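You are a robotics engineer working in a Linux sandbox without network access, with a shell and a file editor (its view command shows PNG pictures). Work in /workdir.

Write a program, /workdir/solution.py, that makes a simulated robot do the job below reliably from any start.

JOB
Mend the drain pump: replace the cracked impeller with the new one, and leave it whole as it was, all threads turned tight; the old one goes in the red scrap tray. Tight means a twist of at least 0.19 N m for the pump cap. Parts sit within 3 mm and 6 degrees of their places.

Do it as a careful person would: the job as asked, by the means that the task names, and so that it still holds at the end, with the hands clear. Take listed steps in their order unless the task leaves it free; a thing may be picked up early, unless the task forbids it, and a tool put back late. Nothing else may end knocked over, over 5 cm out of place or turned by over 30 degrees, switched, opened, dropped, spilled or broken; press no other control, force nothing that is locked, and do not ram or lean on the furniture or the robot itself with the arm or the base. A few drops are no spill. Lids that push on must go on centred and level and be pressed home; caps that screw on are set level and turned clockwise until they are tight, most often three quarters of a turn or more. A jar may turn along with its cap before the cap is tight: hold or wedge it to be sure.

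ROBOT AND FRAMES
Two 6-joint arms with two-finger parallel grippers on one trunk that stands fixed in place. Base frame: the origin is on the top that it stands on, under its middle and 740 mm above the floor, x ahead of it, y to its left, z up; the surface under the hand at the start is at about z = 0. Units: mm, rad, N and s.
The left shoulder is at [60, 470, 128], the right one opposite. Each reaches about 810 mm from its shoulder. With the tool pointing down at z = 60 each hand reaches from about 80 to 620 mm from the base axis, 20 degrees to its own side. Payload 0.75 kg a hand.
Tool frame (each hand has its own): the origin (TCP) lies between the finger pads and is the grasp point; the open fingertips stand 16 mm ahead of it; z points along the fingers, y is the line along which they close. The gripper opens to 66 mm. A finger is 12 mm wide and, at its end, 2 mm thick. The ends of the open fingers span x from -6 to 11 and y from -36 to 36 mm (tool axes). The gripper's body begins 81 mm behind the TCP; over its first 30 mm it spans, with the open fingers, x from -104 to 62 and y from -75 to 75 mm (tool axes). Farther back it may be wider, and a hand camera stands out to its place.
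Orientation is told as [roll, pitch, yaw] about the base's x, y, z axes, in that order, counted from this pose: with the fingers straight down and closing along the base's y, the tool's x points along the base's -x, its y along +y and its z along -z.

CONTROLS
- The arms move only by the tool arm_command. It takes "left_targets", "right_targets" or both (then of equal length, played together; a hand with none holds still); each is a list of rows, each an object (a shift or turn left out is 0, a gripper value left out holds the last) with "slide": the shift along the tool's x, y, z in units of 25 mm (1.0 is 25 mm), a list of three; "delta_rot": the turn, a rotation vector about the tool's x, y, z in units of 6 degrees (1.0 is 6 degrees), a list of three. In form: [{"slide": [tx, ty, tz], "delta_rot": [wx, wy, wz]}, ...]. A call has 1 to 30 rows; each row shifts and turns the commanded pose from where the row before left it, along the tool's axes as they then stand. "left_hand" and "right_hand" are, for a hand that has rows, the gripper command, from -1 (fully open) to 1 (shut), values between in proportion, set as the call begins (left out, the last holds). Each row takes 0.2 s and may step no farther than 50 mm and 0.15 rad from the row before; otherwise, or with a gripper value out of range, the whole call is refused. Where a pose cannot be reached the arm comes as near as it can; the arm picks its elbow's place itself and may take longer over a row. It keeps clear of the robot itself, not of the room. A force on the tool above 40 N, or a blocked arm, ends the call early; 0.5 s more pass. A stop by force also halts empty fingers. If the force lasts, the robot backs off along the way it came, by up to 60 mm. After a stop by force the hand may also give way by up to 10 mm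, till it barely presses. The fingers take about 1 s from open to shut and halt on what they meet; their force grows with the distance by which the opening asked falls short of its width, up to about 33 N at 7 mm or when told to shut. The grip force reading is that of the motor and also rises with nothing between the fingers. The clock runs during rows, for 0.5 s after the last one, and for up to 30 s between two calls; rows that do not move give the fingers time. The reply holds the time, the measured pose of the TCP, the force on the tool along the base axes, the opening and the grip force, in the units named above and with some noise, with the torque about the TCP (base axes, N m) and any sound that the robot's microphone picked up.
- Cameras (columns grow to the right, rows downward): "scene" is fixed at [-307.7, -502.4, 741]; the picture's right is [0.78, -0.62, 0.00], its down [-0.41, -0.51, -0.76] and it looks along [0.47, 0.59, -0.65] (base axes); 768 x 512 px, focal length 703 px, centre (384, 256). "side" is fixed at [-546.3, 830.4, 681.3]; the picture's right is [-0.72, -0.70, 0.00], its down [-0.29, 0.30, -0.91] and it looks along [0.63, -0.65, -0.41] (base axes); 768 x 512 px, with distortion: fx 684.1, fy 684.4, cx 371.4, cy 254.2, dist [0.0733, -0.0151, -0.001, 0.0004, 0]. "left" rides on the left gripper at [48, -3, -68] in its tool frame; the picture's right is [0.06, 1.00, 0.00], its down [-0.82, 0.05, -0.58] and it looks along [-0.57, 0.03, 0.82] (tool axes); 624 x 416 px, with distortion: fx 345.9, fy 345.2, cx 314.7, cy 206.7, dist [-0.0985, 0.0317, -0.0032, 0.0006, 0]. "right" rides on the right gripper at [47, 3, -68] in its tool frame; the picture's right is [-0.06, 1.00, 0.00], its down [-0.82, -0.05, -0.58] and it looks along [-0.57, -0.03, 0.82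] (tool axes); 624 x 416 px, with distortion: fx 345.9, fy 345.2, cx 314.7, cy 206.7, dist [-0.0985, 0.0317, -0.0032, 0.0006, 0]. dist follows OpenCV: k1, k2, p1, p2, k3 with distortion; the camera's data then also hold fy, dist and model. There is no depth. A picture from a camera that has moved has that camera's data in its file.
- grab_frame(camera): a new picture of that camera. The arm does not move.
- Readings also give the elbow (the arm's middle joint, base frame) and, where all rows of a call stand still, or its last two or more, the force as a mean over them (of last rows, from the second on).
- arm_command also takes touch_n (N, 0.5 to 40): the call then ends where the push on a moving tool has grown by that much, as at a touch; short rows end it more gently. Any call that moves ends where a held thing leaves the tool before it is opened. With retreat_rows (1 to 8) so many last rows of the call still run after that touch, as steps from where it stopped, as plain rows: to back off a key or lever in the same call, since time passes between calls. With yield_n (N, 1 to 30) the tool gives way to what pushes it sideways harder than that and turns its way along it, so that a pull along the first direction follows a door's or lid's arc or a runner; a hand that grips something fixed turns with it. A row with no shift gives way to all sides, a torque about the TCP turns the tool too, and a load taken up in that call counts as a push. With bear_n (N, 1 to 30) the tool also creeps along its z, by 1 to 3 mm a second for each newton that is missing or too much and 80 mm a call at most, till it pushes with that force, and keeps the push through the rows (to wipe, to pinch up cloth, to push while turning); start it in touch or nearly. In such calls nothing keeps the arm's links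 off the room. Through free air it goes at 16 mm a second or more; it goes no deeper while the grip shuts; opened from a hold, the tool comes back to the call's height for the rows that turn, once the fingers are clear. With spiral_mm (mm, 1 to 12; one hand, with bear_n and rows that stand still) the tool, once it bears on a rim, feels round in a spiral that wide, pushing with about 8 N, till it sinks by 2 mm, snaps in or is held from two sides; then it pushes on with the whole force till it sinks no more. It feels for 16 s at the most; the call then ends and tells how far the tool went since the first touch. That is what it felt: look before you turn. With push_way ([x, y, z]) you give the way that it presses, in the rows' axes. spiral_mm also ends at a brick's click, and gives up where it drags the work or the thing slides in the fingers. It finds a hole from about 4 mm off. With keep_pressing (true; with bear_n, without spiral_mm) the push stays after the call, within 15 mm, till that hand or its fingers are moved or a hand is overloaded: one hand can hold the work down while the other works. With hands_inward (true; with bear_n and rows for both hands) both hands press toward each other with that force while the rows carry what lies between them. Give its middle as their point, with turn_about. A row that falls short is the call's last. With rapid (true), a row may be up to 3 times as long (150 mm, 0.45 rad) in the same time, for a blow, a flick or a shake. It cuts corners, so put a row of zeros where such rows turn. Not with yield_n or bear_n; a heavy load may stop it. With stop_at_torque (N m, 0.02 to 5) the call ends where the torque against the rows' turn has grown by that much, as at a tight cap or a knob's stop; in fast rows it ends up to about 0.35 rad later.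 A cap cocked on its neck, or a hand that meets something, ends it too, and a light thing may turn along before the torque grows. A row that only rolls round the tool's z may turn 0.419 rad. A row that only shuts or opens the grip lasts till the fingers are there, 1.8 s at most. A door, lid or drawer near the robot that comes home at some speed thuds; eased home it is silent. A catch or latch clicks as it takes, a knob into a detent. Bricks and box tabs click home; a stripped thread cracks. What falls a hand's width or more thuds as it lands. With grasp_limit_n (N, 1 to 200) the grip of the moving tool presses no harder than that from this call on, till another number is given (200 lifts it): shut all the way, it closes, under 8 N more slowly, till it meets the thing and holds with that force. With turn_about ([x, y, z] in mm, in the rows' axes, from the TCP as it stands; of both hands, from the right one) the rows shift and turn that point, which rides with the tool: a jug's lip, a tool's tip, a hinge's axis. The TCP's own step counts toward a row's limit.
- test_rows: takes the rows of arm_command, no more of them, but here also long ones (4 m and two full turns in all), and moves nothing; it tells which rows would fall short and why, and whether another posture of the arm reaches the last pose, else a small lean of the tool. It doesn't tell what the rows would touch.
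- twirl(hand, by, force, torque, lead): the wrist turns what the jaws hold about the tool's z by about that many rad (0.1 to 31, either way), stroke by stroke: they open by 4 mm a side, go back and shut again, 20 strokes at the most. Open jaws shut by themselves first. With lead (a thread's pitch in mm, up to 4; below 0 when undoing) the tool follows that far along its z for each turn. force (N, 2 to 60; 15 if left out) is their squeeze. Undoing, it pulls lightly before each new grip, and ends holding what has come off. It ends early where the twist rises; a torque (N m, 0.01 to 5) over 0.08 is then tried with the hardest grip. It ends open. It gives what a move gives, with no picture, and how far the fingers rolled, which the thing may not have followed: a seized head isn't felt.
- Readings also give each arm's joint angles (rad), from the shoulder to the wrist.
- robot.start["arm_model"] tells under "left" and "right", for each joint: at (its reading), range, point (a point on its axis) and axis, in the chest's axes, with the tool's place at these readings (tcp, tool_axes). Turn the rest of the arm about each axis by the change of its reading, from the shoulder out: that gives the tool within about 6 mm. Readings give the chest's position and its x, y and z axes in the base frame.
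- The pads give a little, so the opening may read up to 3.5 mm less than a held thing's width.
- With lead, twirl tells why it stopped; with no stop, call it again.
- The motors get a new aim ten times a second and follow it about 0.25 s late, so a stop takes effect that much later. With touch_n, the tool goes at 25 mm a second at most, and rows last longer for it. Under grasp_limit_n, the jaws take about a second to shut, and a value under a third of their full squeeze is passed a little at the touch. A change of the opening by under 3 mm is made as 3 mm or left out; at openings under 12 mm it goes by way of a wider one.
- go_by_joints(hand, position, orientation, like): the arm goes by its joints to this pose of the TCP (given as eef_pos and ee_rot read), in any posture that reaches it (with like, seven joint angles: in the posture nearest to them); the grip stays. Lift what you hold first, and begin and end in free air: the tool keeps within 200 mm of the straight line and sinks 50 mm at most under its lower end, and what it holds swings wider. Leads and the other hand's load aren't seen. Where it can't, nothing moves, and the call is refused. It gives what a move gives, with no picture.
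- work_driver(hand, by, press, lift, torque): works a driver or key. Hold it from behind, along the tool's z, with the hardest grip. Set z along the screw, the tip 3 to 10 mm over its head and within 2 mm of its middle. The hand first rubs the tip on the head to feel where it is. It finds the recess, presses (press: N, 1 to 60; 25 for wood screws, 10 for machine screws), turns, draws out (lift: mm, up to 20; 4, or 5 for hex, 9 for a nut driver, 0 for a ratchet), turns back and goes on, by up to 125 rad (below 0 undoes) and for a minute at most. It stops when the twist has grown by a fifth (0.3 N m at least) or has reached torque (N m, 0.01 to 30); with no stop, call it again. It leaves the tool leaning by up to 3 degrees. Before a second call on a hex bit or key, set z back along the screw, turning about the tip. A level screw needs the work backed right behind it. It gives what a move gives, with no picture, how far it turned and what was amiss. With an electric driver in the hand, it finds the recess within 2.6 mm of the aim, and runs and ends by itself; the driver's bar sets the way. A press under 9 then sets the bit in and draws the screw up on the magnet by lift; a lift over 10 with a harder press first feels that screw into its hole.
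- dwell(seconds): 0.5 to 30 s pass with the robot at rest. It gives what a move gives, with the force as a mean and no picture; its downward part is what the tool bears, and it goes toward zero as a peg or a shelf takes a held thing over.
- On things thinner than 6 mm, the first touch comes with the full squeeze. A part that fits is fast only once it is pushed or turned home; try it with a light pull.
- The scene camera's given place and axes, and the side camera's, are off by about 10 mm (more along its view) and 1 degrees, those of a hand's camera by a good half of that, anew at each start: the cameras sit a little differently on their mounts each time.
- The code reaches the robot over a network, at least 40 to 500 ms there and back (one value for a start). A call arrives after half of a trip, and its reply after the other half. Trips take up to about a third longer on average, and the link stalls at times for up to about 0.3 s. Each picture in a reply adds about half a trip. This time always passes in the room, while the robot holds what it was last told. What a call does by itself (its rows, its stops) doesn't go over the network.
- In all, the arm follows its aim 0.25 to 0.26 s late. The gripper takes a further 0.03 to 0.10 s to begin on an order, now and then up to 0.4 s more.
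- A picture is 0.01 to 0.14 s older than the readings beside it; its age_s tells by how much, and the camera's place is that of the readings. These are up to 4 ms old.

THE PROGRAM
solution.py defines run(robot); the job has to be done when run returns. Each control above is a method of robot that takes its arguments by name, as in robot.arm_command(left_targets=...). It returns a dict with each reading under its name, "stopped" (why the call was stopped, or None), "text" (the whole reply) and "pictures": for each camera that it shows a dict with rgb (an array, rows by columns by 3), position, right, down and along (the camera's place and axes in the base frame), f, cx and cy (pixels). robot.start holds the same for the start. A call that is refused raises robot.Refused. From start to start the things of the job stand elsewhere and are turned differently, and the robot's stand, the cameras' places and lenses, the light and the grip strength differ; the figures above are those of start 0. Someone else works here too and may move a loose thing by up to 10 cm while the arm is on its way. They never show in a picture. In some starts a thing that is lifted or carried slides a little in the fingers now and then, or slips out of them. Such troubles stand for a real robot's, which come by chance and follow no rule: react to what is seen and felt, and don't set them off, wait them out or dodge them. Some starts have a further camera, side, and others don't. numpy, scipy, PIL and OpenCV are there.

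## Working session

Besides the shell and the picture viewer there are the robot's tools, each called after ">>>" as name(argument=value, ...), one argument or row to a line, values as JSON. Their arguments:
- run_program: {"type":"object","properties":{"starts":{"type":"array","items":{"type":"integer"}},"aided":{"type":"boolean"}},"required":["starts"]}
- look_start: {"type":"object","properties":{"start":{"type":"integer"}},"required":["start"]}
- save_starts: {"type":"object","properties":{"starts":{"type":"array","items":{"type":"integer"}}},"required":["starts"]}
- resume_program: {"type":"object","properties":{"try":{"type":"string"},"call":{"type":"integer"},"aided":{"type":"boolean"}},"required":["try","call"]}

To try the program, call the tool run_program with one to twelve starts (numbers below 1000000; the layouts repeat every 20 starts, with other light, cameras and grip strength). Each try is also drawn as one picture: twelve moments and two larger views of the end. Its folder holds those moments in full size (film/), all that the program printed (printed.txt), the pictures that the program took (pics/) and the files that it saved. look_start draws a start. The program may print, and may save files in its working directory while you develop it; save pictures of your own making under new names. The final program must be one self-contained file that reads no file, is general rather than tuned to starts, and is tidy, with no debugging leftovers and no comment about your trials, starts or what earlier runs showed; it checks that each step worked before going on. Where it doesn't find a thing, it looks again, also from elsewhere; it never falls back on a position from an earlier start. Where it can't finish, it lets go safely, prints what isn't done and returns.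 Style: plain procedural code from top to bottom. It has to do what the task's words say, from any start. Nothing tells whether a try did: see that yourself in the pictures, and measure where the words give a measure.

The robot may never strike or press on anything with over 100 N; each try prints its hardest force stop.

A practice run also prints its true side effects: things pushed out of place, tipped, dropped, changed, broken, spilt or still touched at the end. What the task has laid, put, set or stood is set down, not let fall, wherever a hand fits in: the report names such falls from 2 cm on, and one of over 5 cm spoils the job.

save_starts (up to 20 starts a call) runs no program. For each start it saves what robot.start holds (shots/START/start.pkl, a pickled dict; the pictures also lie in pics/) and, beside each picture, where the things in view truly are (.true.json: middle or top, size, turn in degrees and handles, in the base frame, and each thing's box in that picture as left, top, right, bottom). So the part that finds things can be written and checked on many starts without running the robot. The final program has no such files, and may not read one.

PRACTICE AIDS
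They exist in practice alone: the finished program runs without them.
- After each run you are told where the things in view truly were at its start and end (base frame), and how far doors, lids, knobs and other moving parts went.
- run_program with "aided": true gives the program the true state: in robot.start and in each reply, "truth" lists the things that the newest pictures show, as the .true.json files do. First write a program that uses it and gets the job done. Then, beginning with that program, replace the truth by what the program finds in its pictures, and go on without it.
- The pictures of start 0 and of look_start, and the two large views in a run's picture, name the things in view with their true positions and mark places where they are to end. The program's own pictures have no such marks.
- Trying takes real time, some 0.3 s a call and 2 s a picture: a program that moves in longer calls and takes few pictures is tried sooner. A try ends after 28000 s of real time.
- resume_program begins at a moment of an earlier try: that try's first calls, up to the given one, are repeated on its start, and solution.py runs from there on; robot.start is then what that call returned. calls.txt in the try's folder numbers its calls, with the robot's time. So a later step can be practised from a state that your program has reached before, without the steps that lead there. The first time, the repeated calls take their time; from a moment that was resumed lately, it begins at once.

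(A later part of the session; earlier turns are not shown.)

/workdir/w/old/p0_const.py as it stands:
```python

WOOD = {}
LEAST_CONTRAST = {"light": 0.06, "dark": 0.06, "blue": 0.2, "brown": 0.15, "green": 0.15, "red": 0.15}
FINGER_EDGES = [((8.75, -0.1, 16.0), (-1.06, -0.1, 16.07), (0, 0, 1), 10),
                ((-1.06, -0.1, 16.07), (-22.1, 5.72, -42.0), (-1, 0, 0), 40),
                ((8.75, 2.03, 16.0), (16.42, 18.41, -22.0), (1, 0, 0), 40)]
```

```bash
cd /workdir; ls; ls w; ls runs; cat w/mk.sh; cat w/p0_const.py; cat w/p1_motion.py
```

```text
__pycache__
pics
runs
shots
solution.py
start0
w
a1.py
a10.py
a11.py
a12.py
a13.py
a14.py
a15.py
a2.py
a3.py
a4.py
a5.py
a6.py
a7.py
a8.py
a9.py
b1.py
b2.py
b3.py
b4.py
b5.py
b6.py
b7.py
b8.py
cal0.pkl
dev.py
e1.py
e10.py
e2.py
e3.py
e4.py
e5.py
e6.py
e7.py
e8.py
e9.py
fing.pkl
fit12.pkl
fit12b.pkl
kin.py
m1.png
m2.png
mk.sh
mont.py
off.py
old
p0_const.py
p1_motion.py
p2_vision.py
p3_find.py
p4_job.py
vis.py
x1.py
x2.py
xlib.py
002_start0
003_start0
004_start0
005_start0
006_start0
007_start0
008_start0
009_start0
010_start0
011_start0
012_start1
013_start1
014_start0
015_start0
016_start0
017_start0
#!/bin/bash
# usage: mk.sh [final | dev | extra.py]
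cd /workdir/w
cat p0_const.py p1_motion.py p2_vision.py p3_find.py p4_job.py > ../solution.py
if [ "$1" != final ]; then cat dev.py >> ../solution.py; fi
if [ -f "$1" ]; then cat "$1" >> ../solution.py; fi
python3 -m py_compile ../solution.py && wc -l ../solution.py
"""Mends the drain pump: cap off, strainer out, impeller swapped, strainer and cap back on.

Lengths are in mm and angles in rad. Poses are 4 x 4 matrices. The origin of a
thing lies in the middle of its underside.
"""
import cv2
import numpy as np
from scipy.ndimage import gaussian_filter, map_coordinates
from scipy.spatial.transform import Rotation

HANDS = ("left", "right")
MOVING_JOINTS = [0, 1, 3, 4, 5, 6]
JOINT_FRICTION = np.array([0.002, 0.011, 0.003, 0.0015, 0.0025, 0.004])
JOINT_OFFSET_DOUBT = np.radians([0.6, 0.6, 0.6, 2.5, 2.5, 4.0])
FINGERS_DOWN = np.diag([-1.0, 1.0, -1.0])
JAW_SPAN = 66.0
FINGER_EDGES = [((8.75, -0.1, 16.0), (-1.06, -0.1, 16.07), (0, 0, 1), 10),
                ((-1.06, -0.1, 16.07), (-22.1, 5.72, -42.0), (-1, 0, 0), 40),
                ((8.75, 2.03, 16.0), (16.42, 18.41, -22.0), (1, 0, 0), 40)]
REACH = 547.0
TRAVEL_HEIGHT = 165.0

PLATE = (80.0, 65.0)
TRAY = (105.0, 90.0)
TRAY_FLOOR = 4.0
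THREAD_PITCH = 3.0
THREAD_LENGTH = np.radians(910)
STROKE = np.radians(142)
TIGHTENING_TORQUE = 0.3

# face: height of the disc; seat: height in the pump; entry: height at which it meets the pump on its way in;
# grip: place of the TCP on the part; jaws: opening on the way to it; period: turn after which it looks the same.
IMPELLER = {"radius": 24.0, "face": 3.0, "seat": 60.0, "entry": 73.0,
            "grip": (2.0, 0.0, 33.0), "jaws": 26.0, "period": np.pi / 2}
PARTS = {
    "cap": {"colour": "black", "radius": 42.0, "face": 15.0, "seat": 98.0, "entry": 108.0,
            "grip": (0.0, 0.0, 36.5), "jaws": 36.0, "period": 2 * np.pi},
    "strainer": {"colour": "teal", "radius": 35.0, "face": 2.0, "seat": 88.0, "entry": 108.0,
                 "grip": (2.0, 0.0, 23.5), "jaws": 30.0, "period": np.pi / 6},
    "cracked impeller": {"colour": "brown", **IMPELLER},
    "new impeller": {"colour": "white", **IMPELLER},
}

STATE = {}
ARMS = {}
WOOD = {}
PLACES = {}


class Trouble(Exception):
    """A step did not work out."""


# ---------------------------------------------------------------- geometry

def frame(rotation=np.eye(3), position=(0, 0, 0)):
    result = np.eye(4)
    result[:3, :3] = rotation
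    result[:3, 3] = position
    return result


def turn(vector):
    return cv2.Rodrigues(np.asarray(vector, float))[0]


def turn_vector(rotation):
    return Rotation.from_matrix(rotation).as_rotvec()


def level(position, yaw=0.0):
    return frame(turn([0, 0, yaw]), position)


def upright_tool(position, yaw):
    return frame(turn([0, 0, yaw]) @ FINGERS_DOWN, position)


def yaw_of(pose):
    return np.arctan2(-pose[0, 1], pose[1, 1])


def carry_over(pose, points):
    return np.asarray(points, float) @ pose[:3, :3].T + pose[:3, 3]


def seen_from(origin, pose):
    return np.linalg.solve(origin, pose)


def gap_between(start, end):
    """Shift and turn, in base axes, that lead from one pose to another."""
    return np.r_[end[:3, 3] - start[:3, 3], turn_vector(end[:3, :3] @ start[:3, :3].T)]


def own_gap(start, end):
    """Shift and turn, in the first pose's own axes, that lead from one pose to another."""
    return gap_between(np.eye(4), seen_from(start, end))


def nudged(pose, change):
    return pose @ frame(turn(change[3:]), change[:3])


def raised(pose, height):
    return frame(pose[:3, :3], pose[:3, 3] + [0, 0, height])


def heading(yaw):
    return np.array([np.cos(yaw), np.sin(yaw), 0.0])


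def wrapped(angle, period=2 * np.pi):
    return (angle + period / 2) % period - period / 2


def nearest_rotation(matrix):
    u, _, v = np.linalg.svd(matrix)
    return u @ v


# ---------------------------------------------------------------- arms

def set_up_arm(hand, start):
    model = start["arm_model"][hand]
    chest = frame(nearest_rotation(np.array(start["chest axes"]).T), start["chest position"])
    axes = np.array(model["axis"])[MOVING_JOINTS] @ chest[:3, :3].T
    ARMS[hand] = {
        "at": np.array(model["at"])[MOVING_JOINTS],
        "points": carry_over(chest, np.array(model["point"])[MOVING_JOINTS]),
        "axes": axes / np.linalg.norm(axes, axis=1)[:, None],
        "tool": chest @ frame(nearest_rotation(np.array(model["tool_axes"]).T), model["tcp"]),
        "mount": seen_from(read_pose(hand), given_pose(start["pictures"][hand])),
        "offset": np.zeros(6),
        "way": np.zeros(6),
        "holds": None,
    }


def kinematics(hand, joints):
    """Tool pose and its Jacobian for these joint angles."""
    arm = ARMS[hand]
    chain, axes, points = np.eye(4), [], []
    for axis, point, angle in zip(arm["axes"], arm["points"], joints - arm["at"]):
        axes.append(chain[:3, :3] @ axis)
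        points.append(carry_over(chain, point))
        rotation = turn(axis * angle)
        chain = chain @ frame(rotation, point - rotation @ point)
    pose = chain @ arm["tool"]
    return pose, np.vstack([np.cross(axes, pose[:3, 3] - np.array(points)).T, np.transpose(axes)])


def joints_for(hand, pose, near):
    """Joint angles next to `near` that give this pose, or None."""
    joints = np.array(near, float)
    for _ in range(40):
        reached, jacobian = kinematics(hand, joints)
        step = np.linalg.solve(jacobian, gap_between(reached, pose))
        size = np.abs(step).max()
        joints += step * min(1.0, 0.4 / max(size, 1e-9))
        if size < 1e-5:
            return joints
    return None


def read_pose(hand):
    reading = STATE["reading"]
    rotation = Rotation.from_euler("xyz", reading[hand + "_ee_rot"]).as_matrix()
    return frame(rotation @ FINGERS_DOWN, reading[hand + "_eef_pos"])


def motor_angles(hand):
    """Joint angles of the motors, resolved as finely as the pose reading allows."""
    coarse = np.array(STATE["reading"][hand + "_joint angles"])[MOVING_JOINTS]
    fine = joints_for(hand, read_pose(hand), coarse)
    return coarse if fine is None else fine


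def tool_pose(hand):
    """Where the tool truly is, by the readings and the calibrated joint offsets."""
    return kinematics(hand, motor_angles(hand) + ARMS[hand]["offset"])[0]


def shoulder(hand):
    return ARMS[hand]["points"][1] * [1, 1, 0]


def distance(hand, points):
    return np.linalg.norm(points[..., :2] - shoulder(hand)[:2], axis=-1)


def azimuth(hand, point):
    x, y = point[:2] - shoulder(hand)[:2]
    return np.arctan2(y, x)


def handy_yaw(hand, point, yaw, period=2 * np.pi, lean=0.0):
    """Of the yaws that differ by whole periods, the one nearest to the arm's direction plus `lean`."""
    middle = azimuth(hand, point) + lean
    return middle + wrapped(yaw - middle, period)


def line_to(hand, goal, step):
    """Motor angles along the straight line from the tool to the goal, rolling the way that the wrist allows."""
    offset = ARMS[hand]["offset"]
    path = [motor_angles(hand) + offset]
    start = kinematics(hand, path[0])[0]
    roll = handy_yaw(hand, goal[:3, 3], yaw_of(goal)) - handy_yaw(hand, start[:3, 3], yaw_of(start))
    tilt = turn_vector(start[:3, :3].T @ turn([0, 0, -roll]) @ goal[:3, :3])
    shift = goal[:3, 3] - start[:3, 3]
    count = int(max(np.linalg.norm(shift) / step, (abs(roll) + np.linalg.norm(tilt)) / 0.11)) + 1
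    for share in np.arange(1, count + 1) / count:
        rotation = turn([0, 0, roll * share]) @ start[:3, :3] @ turn(tilt * share)
        path.append(joints_for(hand, frame(rotation, start[:3, 3] + shift * share), path[-1]))
        if path[-1] is None:
            raise Trouble("a pose is out of the %s arm's reach" % hand)
    return np.array(path) - offset


def play(hand, rows, **options):
    """Plays rows and tells why they were stopped, if they were."""
    for first in range(0, len(rows), 30):
        STATE["reading"] = STATE["robot"].arm_command(**{hand + "_targets": rows[first:first + 30]}, **options)
        if STATE["reading"]["stopped"]:
            break
    return STATE["reading"]["stopped"]


def follow(hand, path, **options):
    """Runs along motor angles, leading each joint by its friction in the way that it turns."""
    arm = ARMS[hand]
    passed, rows = path[0], []
    aim = kinematics(hand, passed + arm["way"] * JOINT_FRICTION)[0]
    for joints in path[1:]:
        turning = np.abs(joints - passed) > 0.2 * JOINT_FRICTION
        arm["way"] = np.where(turning, np.sign(joints - passed), arm["way"])
        passed = np.where(turning, joints, passed)
        before, aim = aim, kinematics(hand, joints + arm["way"] * JOINT_FRICTION)[0]
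        step = own_gap(before, aim)
        rows.append({"slide": (step[:3] / 25).tolist(), "delta_rot": (step[3:] / np.radians(6)).tolist()})
    return play(hand, rows + [{}], **options)


def move(hand, goal, step=25.0, within=None):
    """Straight move of the tool; with `within`, corrected till the tool is that near sideways."""
    aim = goal
    for _ in range(7):
        stopped = follow(hand, line_to(hand, aim, step))
        if stopped:
            raise Trouble("the %s arm was stopped: %s" % (hand, stopped))
        gap = own_gap(tool_pose(hand), goal)
        if within is None or np.linalg.norm(gap * [1, 1, 0.3, 35, 35, 20]) < within:
            return
        aim = nudged(tool_pose(hand), 0.8 * gap)
    if np.linalg.norm(gap[:3]) > 6 + within:
        raise Trouble("the %s arm does not get to its goal" % hand)


def travel(hand, goal, within=None):
    """Moves to a goal by way of a height that clears the pump."""
    here = tool_pose(hand)
    if np.linalg.norm(goal[:2, 3] - here[:2, 3]) > 40:
        if here[2, 3] < TRAVEL_HEIGHT - 8:
            move(hand, raised(here, TRAVEL_HEIGHT - here[2, 3]))
        if goal[2, 3] < TRAVEL_HEIGHT - 8:
            move(hand, raised(goal, TRAVEL_HEIGHT - goal[2, 3]), step=30)
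    move(hand, goal, step=30, within=within)


def park(hand):
    """Draws the hand back to its own side."""
    way = 0.1 * azimuth(hand, np.array([300.0, 0.0]))
    travel(hand, upright_tool(shoulder(hand) + 230 * heading(way) + [0, 0, 250], 5 * way))


def opening(hand):
    return STATE["reading"][hand + "_opening"]


def set_jaws(hand, width):
    play(hand, [{}], **{hand + "_hand": 1 - 2 * width / JAW_SPAN})


def press(hand, force, rows=8, **options):
    """Lets the tool creep down till it bears on something with this force."""
    stopped = play(hand, [{}] * rows, bear_n=force, **options)
    if stopped and "spiral_mm" not in options:
        raise Trouble("the %s arm was stopped: %s" % (hand, stopped))
```

```bash
cd /workdir; cat w/p2_vision.py; cat w/p3_find.py
```

```text
# ---------------------------------------------------------------- pictures

def lens(picture):
    matrix = np.array([[picture["f"], 0, picture["cx"]],
                       [0, picture.get("fy", picture["f"]), picture["cy"]], [0, 0, 1]], float)
    return matrix, np.array(picture.get("dist", np.zeros(5)), float)


def given_pose(picture):
    axes = np.transpose([picture["right"], picture["down"], picture["along"]])
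    return frame(nearest_rotation(axes), picture["position"])


def project(view, points):
    """Pixels of points given in the camera's frame; those out of its field land far outside."""
    matrix, (k1, k2, p1, p2, k3) = view["lens"]
    x, y = np.clip(points[..., :2] / np.maximum(points[..., 2:], 1e-3), -1.5, 1.5).T
    r2 = x * x + y * y
    bend = 1 + r2 * (k1 + r2 * (k2 + r2 * k3))
    bent = np.array([x * bend + 2 * p1 * x * y + p2 * (r2 + 2 * x * x),
                     y * bend + p1 * (r2 + 2 * y * y) + 2 * p2 * x * y]).T
    return bent * np.diag(matrix)[:2] + matrix[:2, 2] - 0.5


def sample(layer, pixels):
    return map_coordinates(layer, [pixels[..., 1], pixels[..., 0]], order=1, mode="nearest")


def in_picture(view, pixels):
    height, width = view["light"].shape
    return np.all((pixels > 2) & (pixels < [width - 3, height - 3]), axis=-1)


def colour_layers(camera, rgb):
    """Contrast layers and colour masks, with colours and brightness taken relative to the wooden top."""
    rgb = gaussian_filter(rgb.astype(np.float32), (0.6, 0.6, 0)) + 1
    red, green, blue = np.log(rgb[::4, ::4].reshape(-1, 3)).T
    wooden = (green > 4.4) & (red - blue > 0.2) & (green - blue > 0.12) & (abs(red - green - 0.15) < 0.25)
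    if wooden.mean() > 0.12 or camera not in WOOD:
        WOOD[camera] = np.exp(np.median(np.array([red, green, blue])[:, wooden], axis=1))
    red, green, blue = np.moveaxis(rgb / WOOD[camera] * [1.0, 0.87, 0.68], 2, 0).astype(np.float32)
    light = (red + green + blue) / 2.55
    g, b = (green - red) / (0.85 * light + 0.03), (blue - red) / (0.85 * light + 0.03)
    masks = {"wood": (abs(b + 0.37) < 0.16) & (abs(g + 0.15) < 0.12) & (light > 0.4),
             "navy": (b > 0.17) & (g > 0.07) & (g < 0.68 * b),
             "teal": (b > 0.25) & (g > 0.7 * b),
             "green": (g > 0.15) & (b < 0.2) & (g > b + 0.1),
             "red": g < -0.5,
             "brown": (b < -0.46) & (abs(g + 0.32) < 0.11) & (light < 0.8),
             "white": (abs(g) < 0.12) & (abs(b) < 0.21) & (light > 0.5),
             "black": (abs(g) < 0.16) & (b < 0.25) & (light < 0.48)}
    view = {name: mask.astype(np.float32) for name, mask in masks.items()}
    shade = np.sqrt(light + 0.1)
    view.update(light=light, dark=-light, cool=(blue - red) / shade, warm=(red - blue) / shade,
                pale=-(np.abs(blue - red) + np.abs(green - red)) / shade / 1.4)
    return view


def view_of(camera, picture):
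    view = colour_layers(camera, picture["rgb"])
    view.update(lens=lens(picture), pose=given_pose(picture), clear=np.ones_like(view["light"]))
    if camera in HANDS:
        view["pose"] = tool_pose(camera) @ ARMS[camera]["mount"]
        view["clear"] = clear_of_fingers(view, ARMS[camera]["mount"], opening(camera))
    return view


def look(camera):
    return view_of(camera, STATE["robot"].grab_frame(camera=camera)["pictures"][camera])


def layer_at(view, layer, points):
    """A layer's values at points of the room, and which of these are in view."""
    pixels = project(view, carry_over(np.linalg.inv(view["pose"]), points))
    shown = in_picture(view, pixels) & (sample(view["clear"], pixels) > 0.5)
    return sample(view[layer], pixels) * shown, shown


# ---------------------------------------------------------------- outlines

def ring(radius, low, high, layer, count=60, outward=1):
    """Outline of a disc between two heights; `layer` falls off across it, outward or inward."""
    angles = np.arange(count) * 2 * np.pi / count
    normals = np.c_[np.cos(angles), np.sin(angles), np.zeros(count)]
    return {"points": radius * normals + [0, 0, high], "normals": outward * normals, "depth": high - low,
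            "tangents": np.cross([0, 0, 1], normals), "layer": layer}


def border(x_range, y_range, low, high, layer, spacing=5.0, corner=4.0):
    """Outline of a slab between two heights, without its corners."""
    points, normals = [], []
    for x in np.arange(x_range[0] + corner, x_range[1] - corner + 0.1, spacing):
        points += [(x, y_range[0], high), (x, y_range[1], high)]
        normals += [(0, -1, 0), (0, 1, 0)]
    for y in np.arange(y_range[0] + corner, y_range[1] - corner + 0.1, spacing):
        points += [(x_range[0], y, high), (x_range[1], y, high)]
        normals += [(-1, 0, 0), (1, 0, 0)]
    return {"points": np.array(points, float), "normals": np.array(normals, float), "depth": high - low,
            "tangents": np.cross([0, 0, 1], normals), "layer": layer}


def behind_cylinder(eye, points, radius, low, high):
    """Which points an upright cylinder about the origin hides from the eye."""
    way = eye - points
    rise = np.where(np.abs(way[:, 2]) < 1e-6, 1e-6, way[:, 2])
    first, last = np.sort(np.clip((np.array([[low], [high]]) - points[:, 2]) / rise, 0, 1), axis=0)
    nearest = -np.sum(points[:, :2] * way[:, :2], axis=1) / np.sum(way[:, :2] ** 2, axis=1)
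    spot = points[:, :2] + np.clip(nearest, first, last)[:, None] * way[:, :2]
    return (last > first + 1e-3) & (np.linalg.norm(spot, axis=1) < radius)


def trace(view, pose, outline, bodies, reach):
    """Looks for an outline within `reach` pixels of where a pose in the camera's frame puts it."""
    eye = np.linalg.inv(pose)[:3, 3]
    points = outline["points"].copy()
    points[np.sum((eye - points) * outline["normals"], axis=1) > 0, 2] -= outline["depth"]
    pixels = project(view, carry_over(pose, points))
    along = project(view, carry_over(pose, points + 0.1 * outline["tangents"])) - pixels
    across = along[:, ::-1] * [1, -1] / (np.linalg.norm(along, axis=1)[:, None] + 1e-9)
    outside = project(view, carry_over(pose, points + 0.1 * outline["normals"])) - pixels
    across *= np.sign(np.sum(outside * across, axis=1))[:, None]
    shown = in_picture(view, pixels) & (sample(view["clear"], pixels) > 0.5)
    for body in bodies:
        shown &= ~behind_cylinder(eye, points, *body)
    points, pixels, across = points[shown], pixels[shown], across[shown]

    steps = np.arange(-reach - 1.5, reach + 1.6, 0.25)
    line = pixels[:, None] + steps[None, :, None] * across[:, None]
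    aside = 1.2 * across[:, None, ::-1] * [1, -1]
    profile = sum(sample(view[outline["layer"]], line + k * aside) for k in (-1, 0, 1)) / 3
    drop = profile[:, :-12] - profile[:, 12:]
    best = np.argmax(drop * (1 - 0.3 * (steps[6:-6] / reach) ** 2), axis=1)
    window = np.take_along_axis(profile, best[:, None] + np.arange(13), axis=1)
    height = window[:, 0] - window[:, -1]
    inside = (window - window[:, -1:]).sum(axis=1) / np.maximum(height, 1e-6)
    offset = steps[best] + 0.25 * (inside - 0.5)
    found = (height > 0.08) & (np.abs(offset) < reach)
    edge = pixels + offset[:, None] * across
    return points[found], edge[found], across[found], len(points)


def fit_shape(view, guess, shape, doubt, reaches=(8, 4, 2.5, 2)):
    """Fits a shape's outlines to a picture, from a guess in the camera's frame that is off by about `doubt`.

    Gives the pose, what the picture alone tells of it (an information matrix in the
    shape's axes) and, for each outline, how many points were matched and how many are in view.
    """
    change, prior = np.zeros(6), np.diag(1 / np.square(doubt))
    for reach in reaches:
        traces = [trace(view, nudged(guess, change), o, shape["bodies"], reach) for o in shape["outlines"]]
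        points, edges, across = (np.concatenate([t[k] for t in traces]) for k in range(3))

        def misses(at):
            return np.sum((project(view, carry_over(nudged(guess, at), points)) - edges) * across, axis=1)

        for _ in range(5):
            miss = misses(change)
            slope = np.transpose([misses(change + 1e-4 * e) - miss for e in np.eye(6)]) / 1e-4
            scale = max(0.35, reach / 5)
            weighted = slope.T / (1 + (miss / scale) ** 2) / (4 * scale) ** 2
            change -= np.linalg.solve(weighted @ slope + prior, weighted @ miss + prior @ change)
    close = np.split(np.abs(misses(change)) < 0.9, np.cumsum([len(t[0]) for t in traces])[:-1])
    counts = np.array([(c.sum(), t[3]) for c, t in zip(close, traces)])
    return nudged(guess, change), weighted @ slope, counts


# ---------------------------------------------------------------- hand cameras

def finger_shape(opening):
    """The straight edges of both fingers, in the tool's frame."""
    points, normals, tangents = [], [], []
    for side in (-1, 1):
        for start, end, normal, count in FINGER_EDGES:
            start, end = (np.add(p, [0, opening / 2, 0]) * [1, side, 1] for p in (start, end))
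            points.append(np.linspace(start, end, count + 2)[1:-1])
            normals.append(np.tile(normal, (count, 1)))
            tangents.append(np.tile((end - start) / np.linalg.norm(end - start), (count, 1)))
    outline = {"points": np.vstack(points), "normals": np.vstack(normals), "tangents": np.vstack(tangents),
               "depth": 0, "layer": "dark"}
    return {"outlines": [outline], "bodies": []}


def clear_of_fingers(view, mount, opening):
    """A mask of the pixels that the fingers leave free."""
    covered = np.zeros(view["light"].shape, np.uint8)
    tip, inner, outer = ([np.add(p, [0, opening / 2, 0]) for p in edge[:2]] for edge in FINGER_EDGES)
    for side in (-1, 1):
        rim = np.vstack([np.linspace(outer[1], outer[0], 8), np.linspace(*tip, 2), np.linspace(*inner, 8)])
        pixels = project(view, carry_over(np.linalg.inv(mount), rim * [1, side, 1]))
        first = pixels[0] + 30 * (pixels[0] - pixels[1])
        last = pixels[-1] + 30 * (pixels[-1] - pixels[-2])
        corner = [first[0], last[1]]
        cv2.fillPoly(covered, [np.vstack([first, pixels, last, corner]).astype(np.int32)], 1)
    return 1 - cv2.dilate(covered, np.ones((9, 9), np.uint8)).astype(np.float32)


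def calibrate_mount(hand):
    """Finds the camera's true place on the hand from the open fingers in its picture."""
    view = look(hand)
    view["clear"][:] = 1
    fingers, _, counts = fit_shape(view, np.linalg.inv(ARMS[hand]["mount"]), finger_shape(opening(hand)),
                                   [6, 6, 6, 0.008, 0.008, 0.008], (45, 30, 15, 8, 4, 2, 2))
    if counts[0, 0] < 0.85 * counts[0, 1]:
        return False
    ARMS[hand]["mount"] = np.linalg.inv(fingers)
    return True


# ---------------------------------------------------------------- things

def pump_shape():
    """The pump's plate, with the cap if that is home and with the housing's rim if the cap is off."""
    outlines = [border((-PLATE[0], PLATE[0]), (-PLATE[1], PLATE[1]), 6.8, 9.4, "cool")]
    if STATE["cap"] == "home":
        outlines += [ring(41.9, 108.2, 111.8, "dark")]
    if STATE["cap"] == "off":
        outlines += [ring(35.95, 107.6, 107.6, "light", outward=-1), ring(41.4, 107.6, 107.6, "cool")]
    return {"outlines": outlines, "bodies": [(40.0, 40.0, 107.0)]}


def part_shape(name):
    if name == "cap":
        outlines = [ring(41.9, 10.2, 13.8, "dark")]
    elif name == "strainer":
        outlines = [ring(35.0, 0.0, 2.5, "cool")]
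    elif name == "new impeller":
        outlines = [ring(24.0, 0.0, 3.0, "light"), ring(24.0, 0.0, 3.0, "pale")]
    else:
        outlines = [ring(24.0, 0.0, 3.0, "dark"), ring(24.0, 0.0, 3.0, "warm")]
    return {"outlines": outlines, "bodies": []}


def footprint(name):
    """Colour, height, half sides and rounding radius of the patch by which a thing is found."""
    if name in PARTS:
        return PARTS[name]["colour"], PARTS[name]["face"] + 2, (0, 0), PARTS[name]["radius"]
    if name == "pump":
        return "navy", 9.0, PLATE, 0.0
    return name.split()[0], 8.0, TRAY, 0.0


def beyond(name, pose, points):
    """How far points lie outside a thing's footprint; negative inside."""
    _, _, half, radius = footprint(name)
    over = np.abs(carry_over(np.linalg.inv(pose), points)[..., :2]) - half
    return np.linalg.norm(np.maximum(over, 0), axis=-1) + np.minimum(over.max(axis=-1), 0) - radius


def grid(centre, span, cell, height=0.0):
    steps = np.arange(-round(span / cell), round(span / cell) + 1) * cell
    x, y = np.meshgrid(centre[0] + steps, centre[1] + steps, indexing="ij")
    return np.dstack([x, y, np.full_like(x, height)])


def spot(views, name, centre, span):
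    """The level pose within `span` of a point at which a thing's patch best fits these views, or None."""
    colour, height, half, radius = footprint(name)
    cell, extent = (2.0 if name in PARTS and span < 200 else 4.0), np.hypot(*half) + radius + 16
    points = grid(centre, span + extent, cell, height)
    own, ground = (np.max([layer_at(view, layer, points)[0] for view in views for layer in layers], axis=0)
                   for layers in ([colour], ["wood", "green", "red"]))
    near = np.abs(points[..., :2] - centre[:2]).max(axis=-1) <= span
    best, found = 0.2, None
    for yaw in ([0.0] if name in PARTS else np.arange(0, np.pi, np.pi / 45)):
        outside = beyond(name, level([0, 0, 0], yaw), grid((0, 0), extent, cell))
        inner, outer = ((m / m.sum()).astype(np.float32)
                        for m in ((outside < 0) & (outside > -25), (outside > 2) & (outside < 14)))
        score = cv2.filter2D(own, -1, inner) * cv2.filter2D(ground, -1, outer) - cv2.filter2D(own, -1, outer)
        peak = np.unravel_index(np.argmax(score * near), score.shape)
        if score[peak] > best:
            best, found = score[peak], level(points[peak] * [1, 1, 0], yaw)
    return found


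def turn_of(view, name, pose):
    """The yaw of a part, within half a period of the pose's, by its lettering, spokes or vanes."""
    if name == "cap":
        marks = np.array([(x, y, 15.5) for x in range(-12, 23) for y in (-23.5, -22.5, -21.5)])
        layer, count, aside = "light", 1, [(0, -3.5, 0)]
    else:
        layer, count, low, high, top = ("cool", 12, 14, 33, 2.5) if name == "strainer" else ("light", 4, 10, 23, 13.5)
        marks, aside = np.array([(x, 0.0, top) for x in np.arange(low, high)]), [(0, 3, 0), (0, -3, 0)]
    period = PARTS[name]["period"]
    turns, scores = np.arange(-period / 2, period / 2, 0.01), []
    for angle in turns:
        poses = [pose @ level([0, 0, 0], angle + k * period) for k in range(count)]
        points = np.hstack([carry_over(p, marks + np.array([(0, 0, 0)] + aside)[:, None]) for p in poses])
        values, shown = layer_at(view, layer, points)
        ridge = (values[0] - values[1:].mean(axis=0))[shown.all(axis=0)]
        scores.append(ridge.sum() / (len(ridge) + 10))
    return yaw_of(pose) + turns[np.argmax(scores)]


def aim_camera(hand, point, back, height, swing=0.0):
    """Brings the hand to where its camera has a point in view, and takes a picture."""
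    yaw = azimuth(hand, point) + swing
    place = point * [1, 1, 0] - back * heading(yaw)
    reach = distance(hand, place)
    place -= (reach - np.clip(reach, 170, REACH - 15 - 0.5 * max(height - 170, 0))) * heading(azimuth(hand, place))
    travel(hand, upright_tool(place + [0, 0, height], yaw))
    return look(hand)


def survey(name, hands):
    """Looks for a thing all over the table: with the fixed cameras, then with these hands' cameras."""
    middle = np.array([300.0, 0.0, 0.0])
    for camera in STATE["fixed cameras"]:
        found = spot([look(camera)], name, middle, 450)
        if found is not None:
            yield found
    for hand in hands:
        for share, reach in ((0.8, 330), (1.1, 480), (0.3, 330), (1.4, 330), (0.7, 480)):
            point = shoulder(hand) + reach * heading(share * azimuth(hand, middle))
            found = spot([aim_camera(hand, point, 110, 270)], name, point, 300)
            if found is not None:
                yield found


def guesses(name, hands):
    """Places where a thing may be: first where it was last seen."""
    if name in PLACES:
        yield PLACES[name]
    yield from survey(name, hands)


def find_tray(name, hand):
    for guess in guesses(name, [hand]):
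        views = [aim_camera(hand, guess[:3, 3], back, 260) for back in (-10, 90)]
        found = spot(views, name, guess[:3, 3], 130)
        if found is not None:
            PLACES[name] = found
            return found
    raise Trouble("the %s was not found" % name)


# ---------------------------------------------------------------- the pump as a landmark

def weigh_sighting(hand, seen, information, still):
    """Kalman update of the arm's joint offsets and the pump's place from the pump's pose in the hand's camera."""
    arm, joints = ARMS[hand], motor_angles(hand)
    pump = PLACES["pump"] if still else tool_pose(hand) @ arm["mount"] @ seen
    before = np.r_[arm["offset"], pump[:2, 3], yaw_of(pump)]
    doubt = arm["doubt"].copy()
    doubt[:6, :6] += 0.0003 ** 2 * np.eye(6)
    if not still:
        doubt[6:], doubt[:, 6:] = 0, 0
        doubt[6:, 6:] = np.diag([100.0, 100.0, 1.0]) ** 2

    def miss(state):
        camera = kinematics(hand, joints + state[:6])[0] @ arm["mount"]
        return own_gap(seen, seen_from(camera, level([state[6], state[7], 0], state[8])))

    state = before
    for _ in range(3):
        slope = np.transpose([miss(state + 1e-5 * e) - miss(state) for e in np.eye(9)]) / 1e-5
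        noise = np.linalg.inv(information + 1e-6 * np.eye(6)) + 0.0005 ** 2 * slope[:, :6] @ slope[:, :6].T
        spread = slope @ doubt @ slope.T + noise
        surprise = miss(state) + slope @ (before - state)
        gain = doubt @ slope.T @ np.linalg.inv(spread)
        state = before - gain @ surprise
    if surprise @ np.linalg.solve(spread, surprise) > 40:
        return False
    arm["offset"], arm["doubt"] = state[:6], doubt - gain @ slope @ doubt
    PLACES["pump"] = level([state[6], state[7], 0], state[8])
    return True


def fit_pump(view):
    """The pump's pose in the camera's frame and its information matrix, or None."""
    last = PLACES["pump"]
    found = spot([view], "pump", last[:3, 3], 140)
    starts = [last]
    if found is not None:
        turned = wrapped(yaw_of(found) - yaw_of(last), np.pi)
        starts += [level(found[:3, 3], yaw_of(last) + wrapped(turned + k * np.pi / 2, np.pi)) for k in (0, 1)]
    best, result = 0.6, None
    for start in starts:
        seen, information, counts = fit_shape(view, seen_from(view["pose"], start), pump_shape(),
                                              [12, 12, 8, 0.05, 0.05, 0.1], (24, 16, 8, 4, 2.5, 2))
        share = (counts[:2, 0] / np.maximum(counts[:2, 1], 40)).min()
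        if share > best:
            best, result = share, (seen, information)
        if best > 0.85:
            break
    return result


def find_pump(hand):
    """Measures the pump's place with the open hand's camera, and gives the view that shows it."""
    set_jaws(hand, JAW_SPAN)
    for guess in guesses("pump", [hand]):
        PLACES["pump"] = guess
        for swing in (0.0, 0.5, -0.5):
            aimed_at = PLACES["pump"][:3, 3]
            view = aim_camera(hand, aimed_at, 60, 190, swing)
            sighting = fit_pump(view)
            if sighting and weigh_sighting(hand, *sighting, still=False):
                if np.linalg.norm(PLACES["pump"][:3, 3] - aimed_at) < 35:
                    view["pose"] = tool_pose(hand) @ ARMS[hand]["mount"]
                    return view
    raise Trouble("the pump was not found")


def calibrate_arm(hand):
    """Finds the camera's place on the hand, then the joints' offsets from several views of the pump."""
    set_jaws(hand, JAW_SPAN)
    for swing in (0.0, 0.6, -0.6, 1.2):
        if swing:
            move(hand, tool_pose(hand) @ level([0, 0, 0], swing))
        if calibrate_mount(hand):
            break
    else:
        raise Trouble("the %s camera does not show its fingers" % hand)
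    for _ in range(3):
        ARMS[hand].update(offset=np.zeros(6), doubt=np.diag(np.r_[JOINT_OFFSET_DOUBT, 1, 1, 1] ** 2))
        find_pump(hand)
        for back, height, swing in ((120, 150, 0.7), (120, 150, -0.7), (60, 165, 0.0)):
            sighting = fit_pump(aim_camera(hand, PLACES["pump"][:3, 3], back, height, swing))
            if not (sighting and weigh_sighting(hand, *sighting, still=True)):
                break
        else:
            return
    raise Trouble("the %s arm's views of the pump do not agree" % hand)


# ---------------------------------------------------------------- parts

def fit_part(view, name, guess, doubt, reaches=(16, 8, 4, 2.5, 2)):
    """A part's pose in the room, from a guess that is off by about `doubt`, or None."""
    seen, _, counts = fit_shape(view, seen_from(view["pose"], guess), part_shape(name), doubt, reaches)
    if counts[:, 0].max() < 0.55 * max(counts[0, 1], 20):
        return None
    return view["pose"] @ seen


def colour_share(view, name, pose):
    """How much of a part's disc at this pose shows the part's colour."""
    points = grid((0, 0), PARTS[name]["radius"], 2.0, PARTS[name]["face"])
    points = points[beyond(name, np.eye(4), points) < -2]
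    values, shown = layer_at(view, PARTS[name]["colour"], carry_over(pose, points))
    return values.sum() / max(shown.sum(), 0.3 * len(points))


def seat_of(name):
    return PLACES["pump"] @ level([0, 0, PARTS[name]["seat"]], STATE["turns"].get(name, 0.0))


def find_in_pump(hand, name):
    """A part's pose if it is in the pump, else None."""
    view = find_pump(hand)
    pose = seat_of(name)
    if name == "cap":
        pose = fit_part(view, name, raised(pose, 4), [0.5, 0.5, 5, 0.005, 0.005, 0.001], (12, 6, 3, 2))
    else:
        view = aim_camera(hand, pose[:3, 3], 15, 150)
    if pose is None or colour_share(view, name, pose) < 0.3:
        return None
    return level(pose[:3, 3], turn_of(view, name, pose))


def find_outside(hand, name):
    """Measures the pose of a part that lies on the table or in a tray."""
    set_jaws(hand, JAW_SPAN)
    for guess in guesses(name, [hand]):
        for swing in (0.0, 0.6):
            guess = spot([aim_camera(hand, guess[:3, 3], 50, 200, swing)], name, guess[:3, 3], 140)
            if guess is None or beyond("pump", PLACES["pump"], guess[:3, 3]) < -20:
                break
            view = aim_camera(hand, guess[:3, 3], 25, PARTS[name]["grip"][2] + 65, swing)
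            pose = fit_part(view, name, raised(guess, TRAY_FLOOR / 2), [5, 5, 3, 0.005, 0.005, 0.001])
            if pose is not None and colour_share(view, name, pose) > 0.3:
                PLACES[name] = level(pose[:3, 3], turn_of(view, name, pose))
                return PLACES[name]
    raise Trouble("the %s was not found" % name)


def measure_hold(hand):
    """Measures how the held part sits in the fingers."""
    arm = ARMS[hand]
    name, tool = arm["holds"], tool_pose(hand)
    if not 10.5 < opening(hand) < 17.5:
        raise Trouble("the %s is not between the fingers" % name)
    pose = fit_part(look(hand), name, tool @ arm["hold"], [3, 3, 3, 0.02, 0.02, 0.001], (24, 16, 8, 4, 2.5, 2))
    if pose is None:
        raise Trouble("the %s does not sit right in the fingers" % name)
    arm["hold"] = seen_from(tool, pose)


def find_room(hand, name, hands):
    """A bare spot near the pump, on the table or in the green tray, that only these hands reach."""
    radius, pump = PARTS[name]["radius"], PLACES["pump"][:3, 3]
    points = grid(pump, 400, 10.0).reshape(-1, 3)
    away = np.linalg.norm(points - pump, axis=1)
    free = (away > 140) & (points[:, 0] > 100) & (points[:, 0] < pump[0] + 30) & (np.linalg.norm(points, axis=1) > 150)
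    for reacher in HANDS:
        reach = distance(reacher, points)
        free &= (reach > 190) & (reach < REACH) if reacher in hands else reach > REACH + radius + 50
    for other, pose in PLACES.items():
        gap = beyond(other, pose, points)
        free &= (other == name) | ((np.abs(gap) if other == "green tray" else gap) > radius + 18)
    for _ in range(8):
        if not free.any():
            break
        point = points[free][np.argmin(away[free])]
        view = aim_camera(hand, point, 50, 200)
        around = grid(point, radius + 10, 3.0)
        around = around[np.linalg.norm(around - point, axis=-1) < radius + 10]
        if max(layer_at(view, ground, around)[0].mean() for ground in ("wood", "green")) > 0.93:
            return point
        free &= np.linalg.norm(points - point, axis=1) > 35
    raise Trouble("there is no room to lay the %s down" % name)
```

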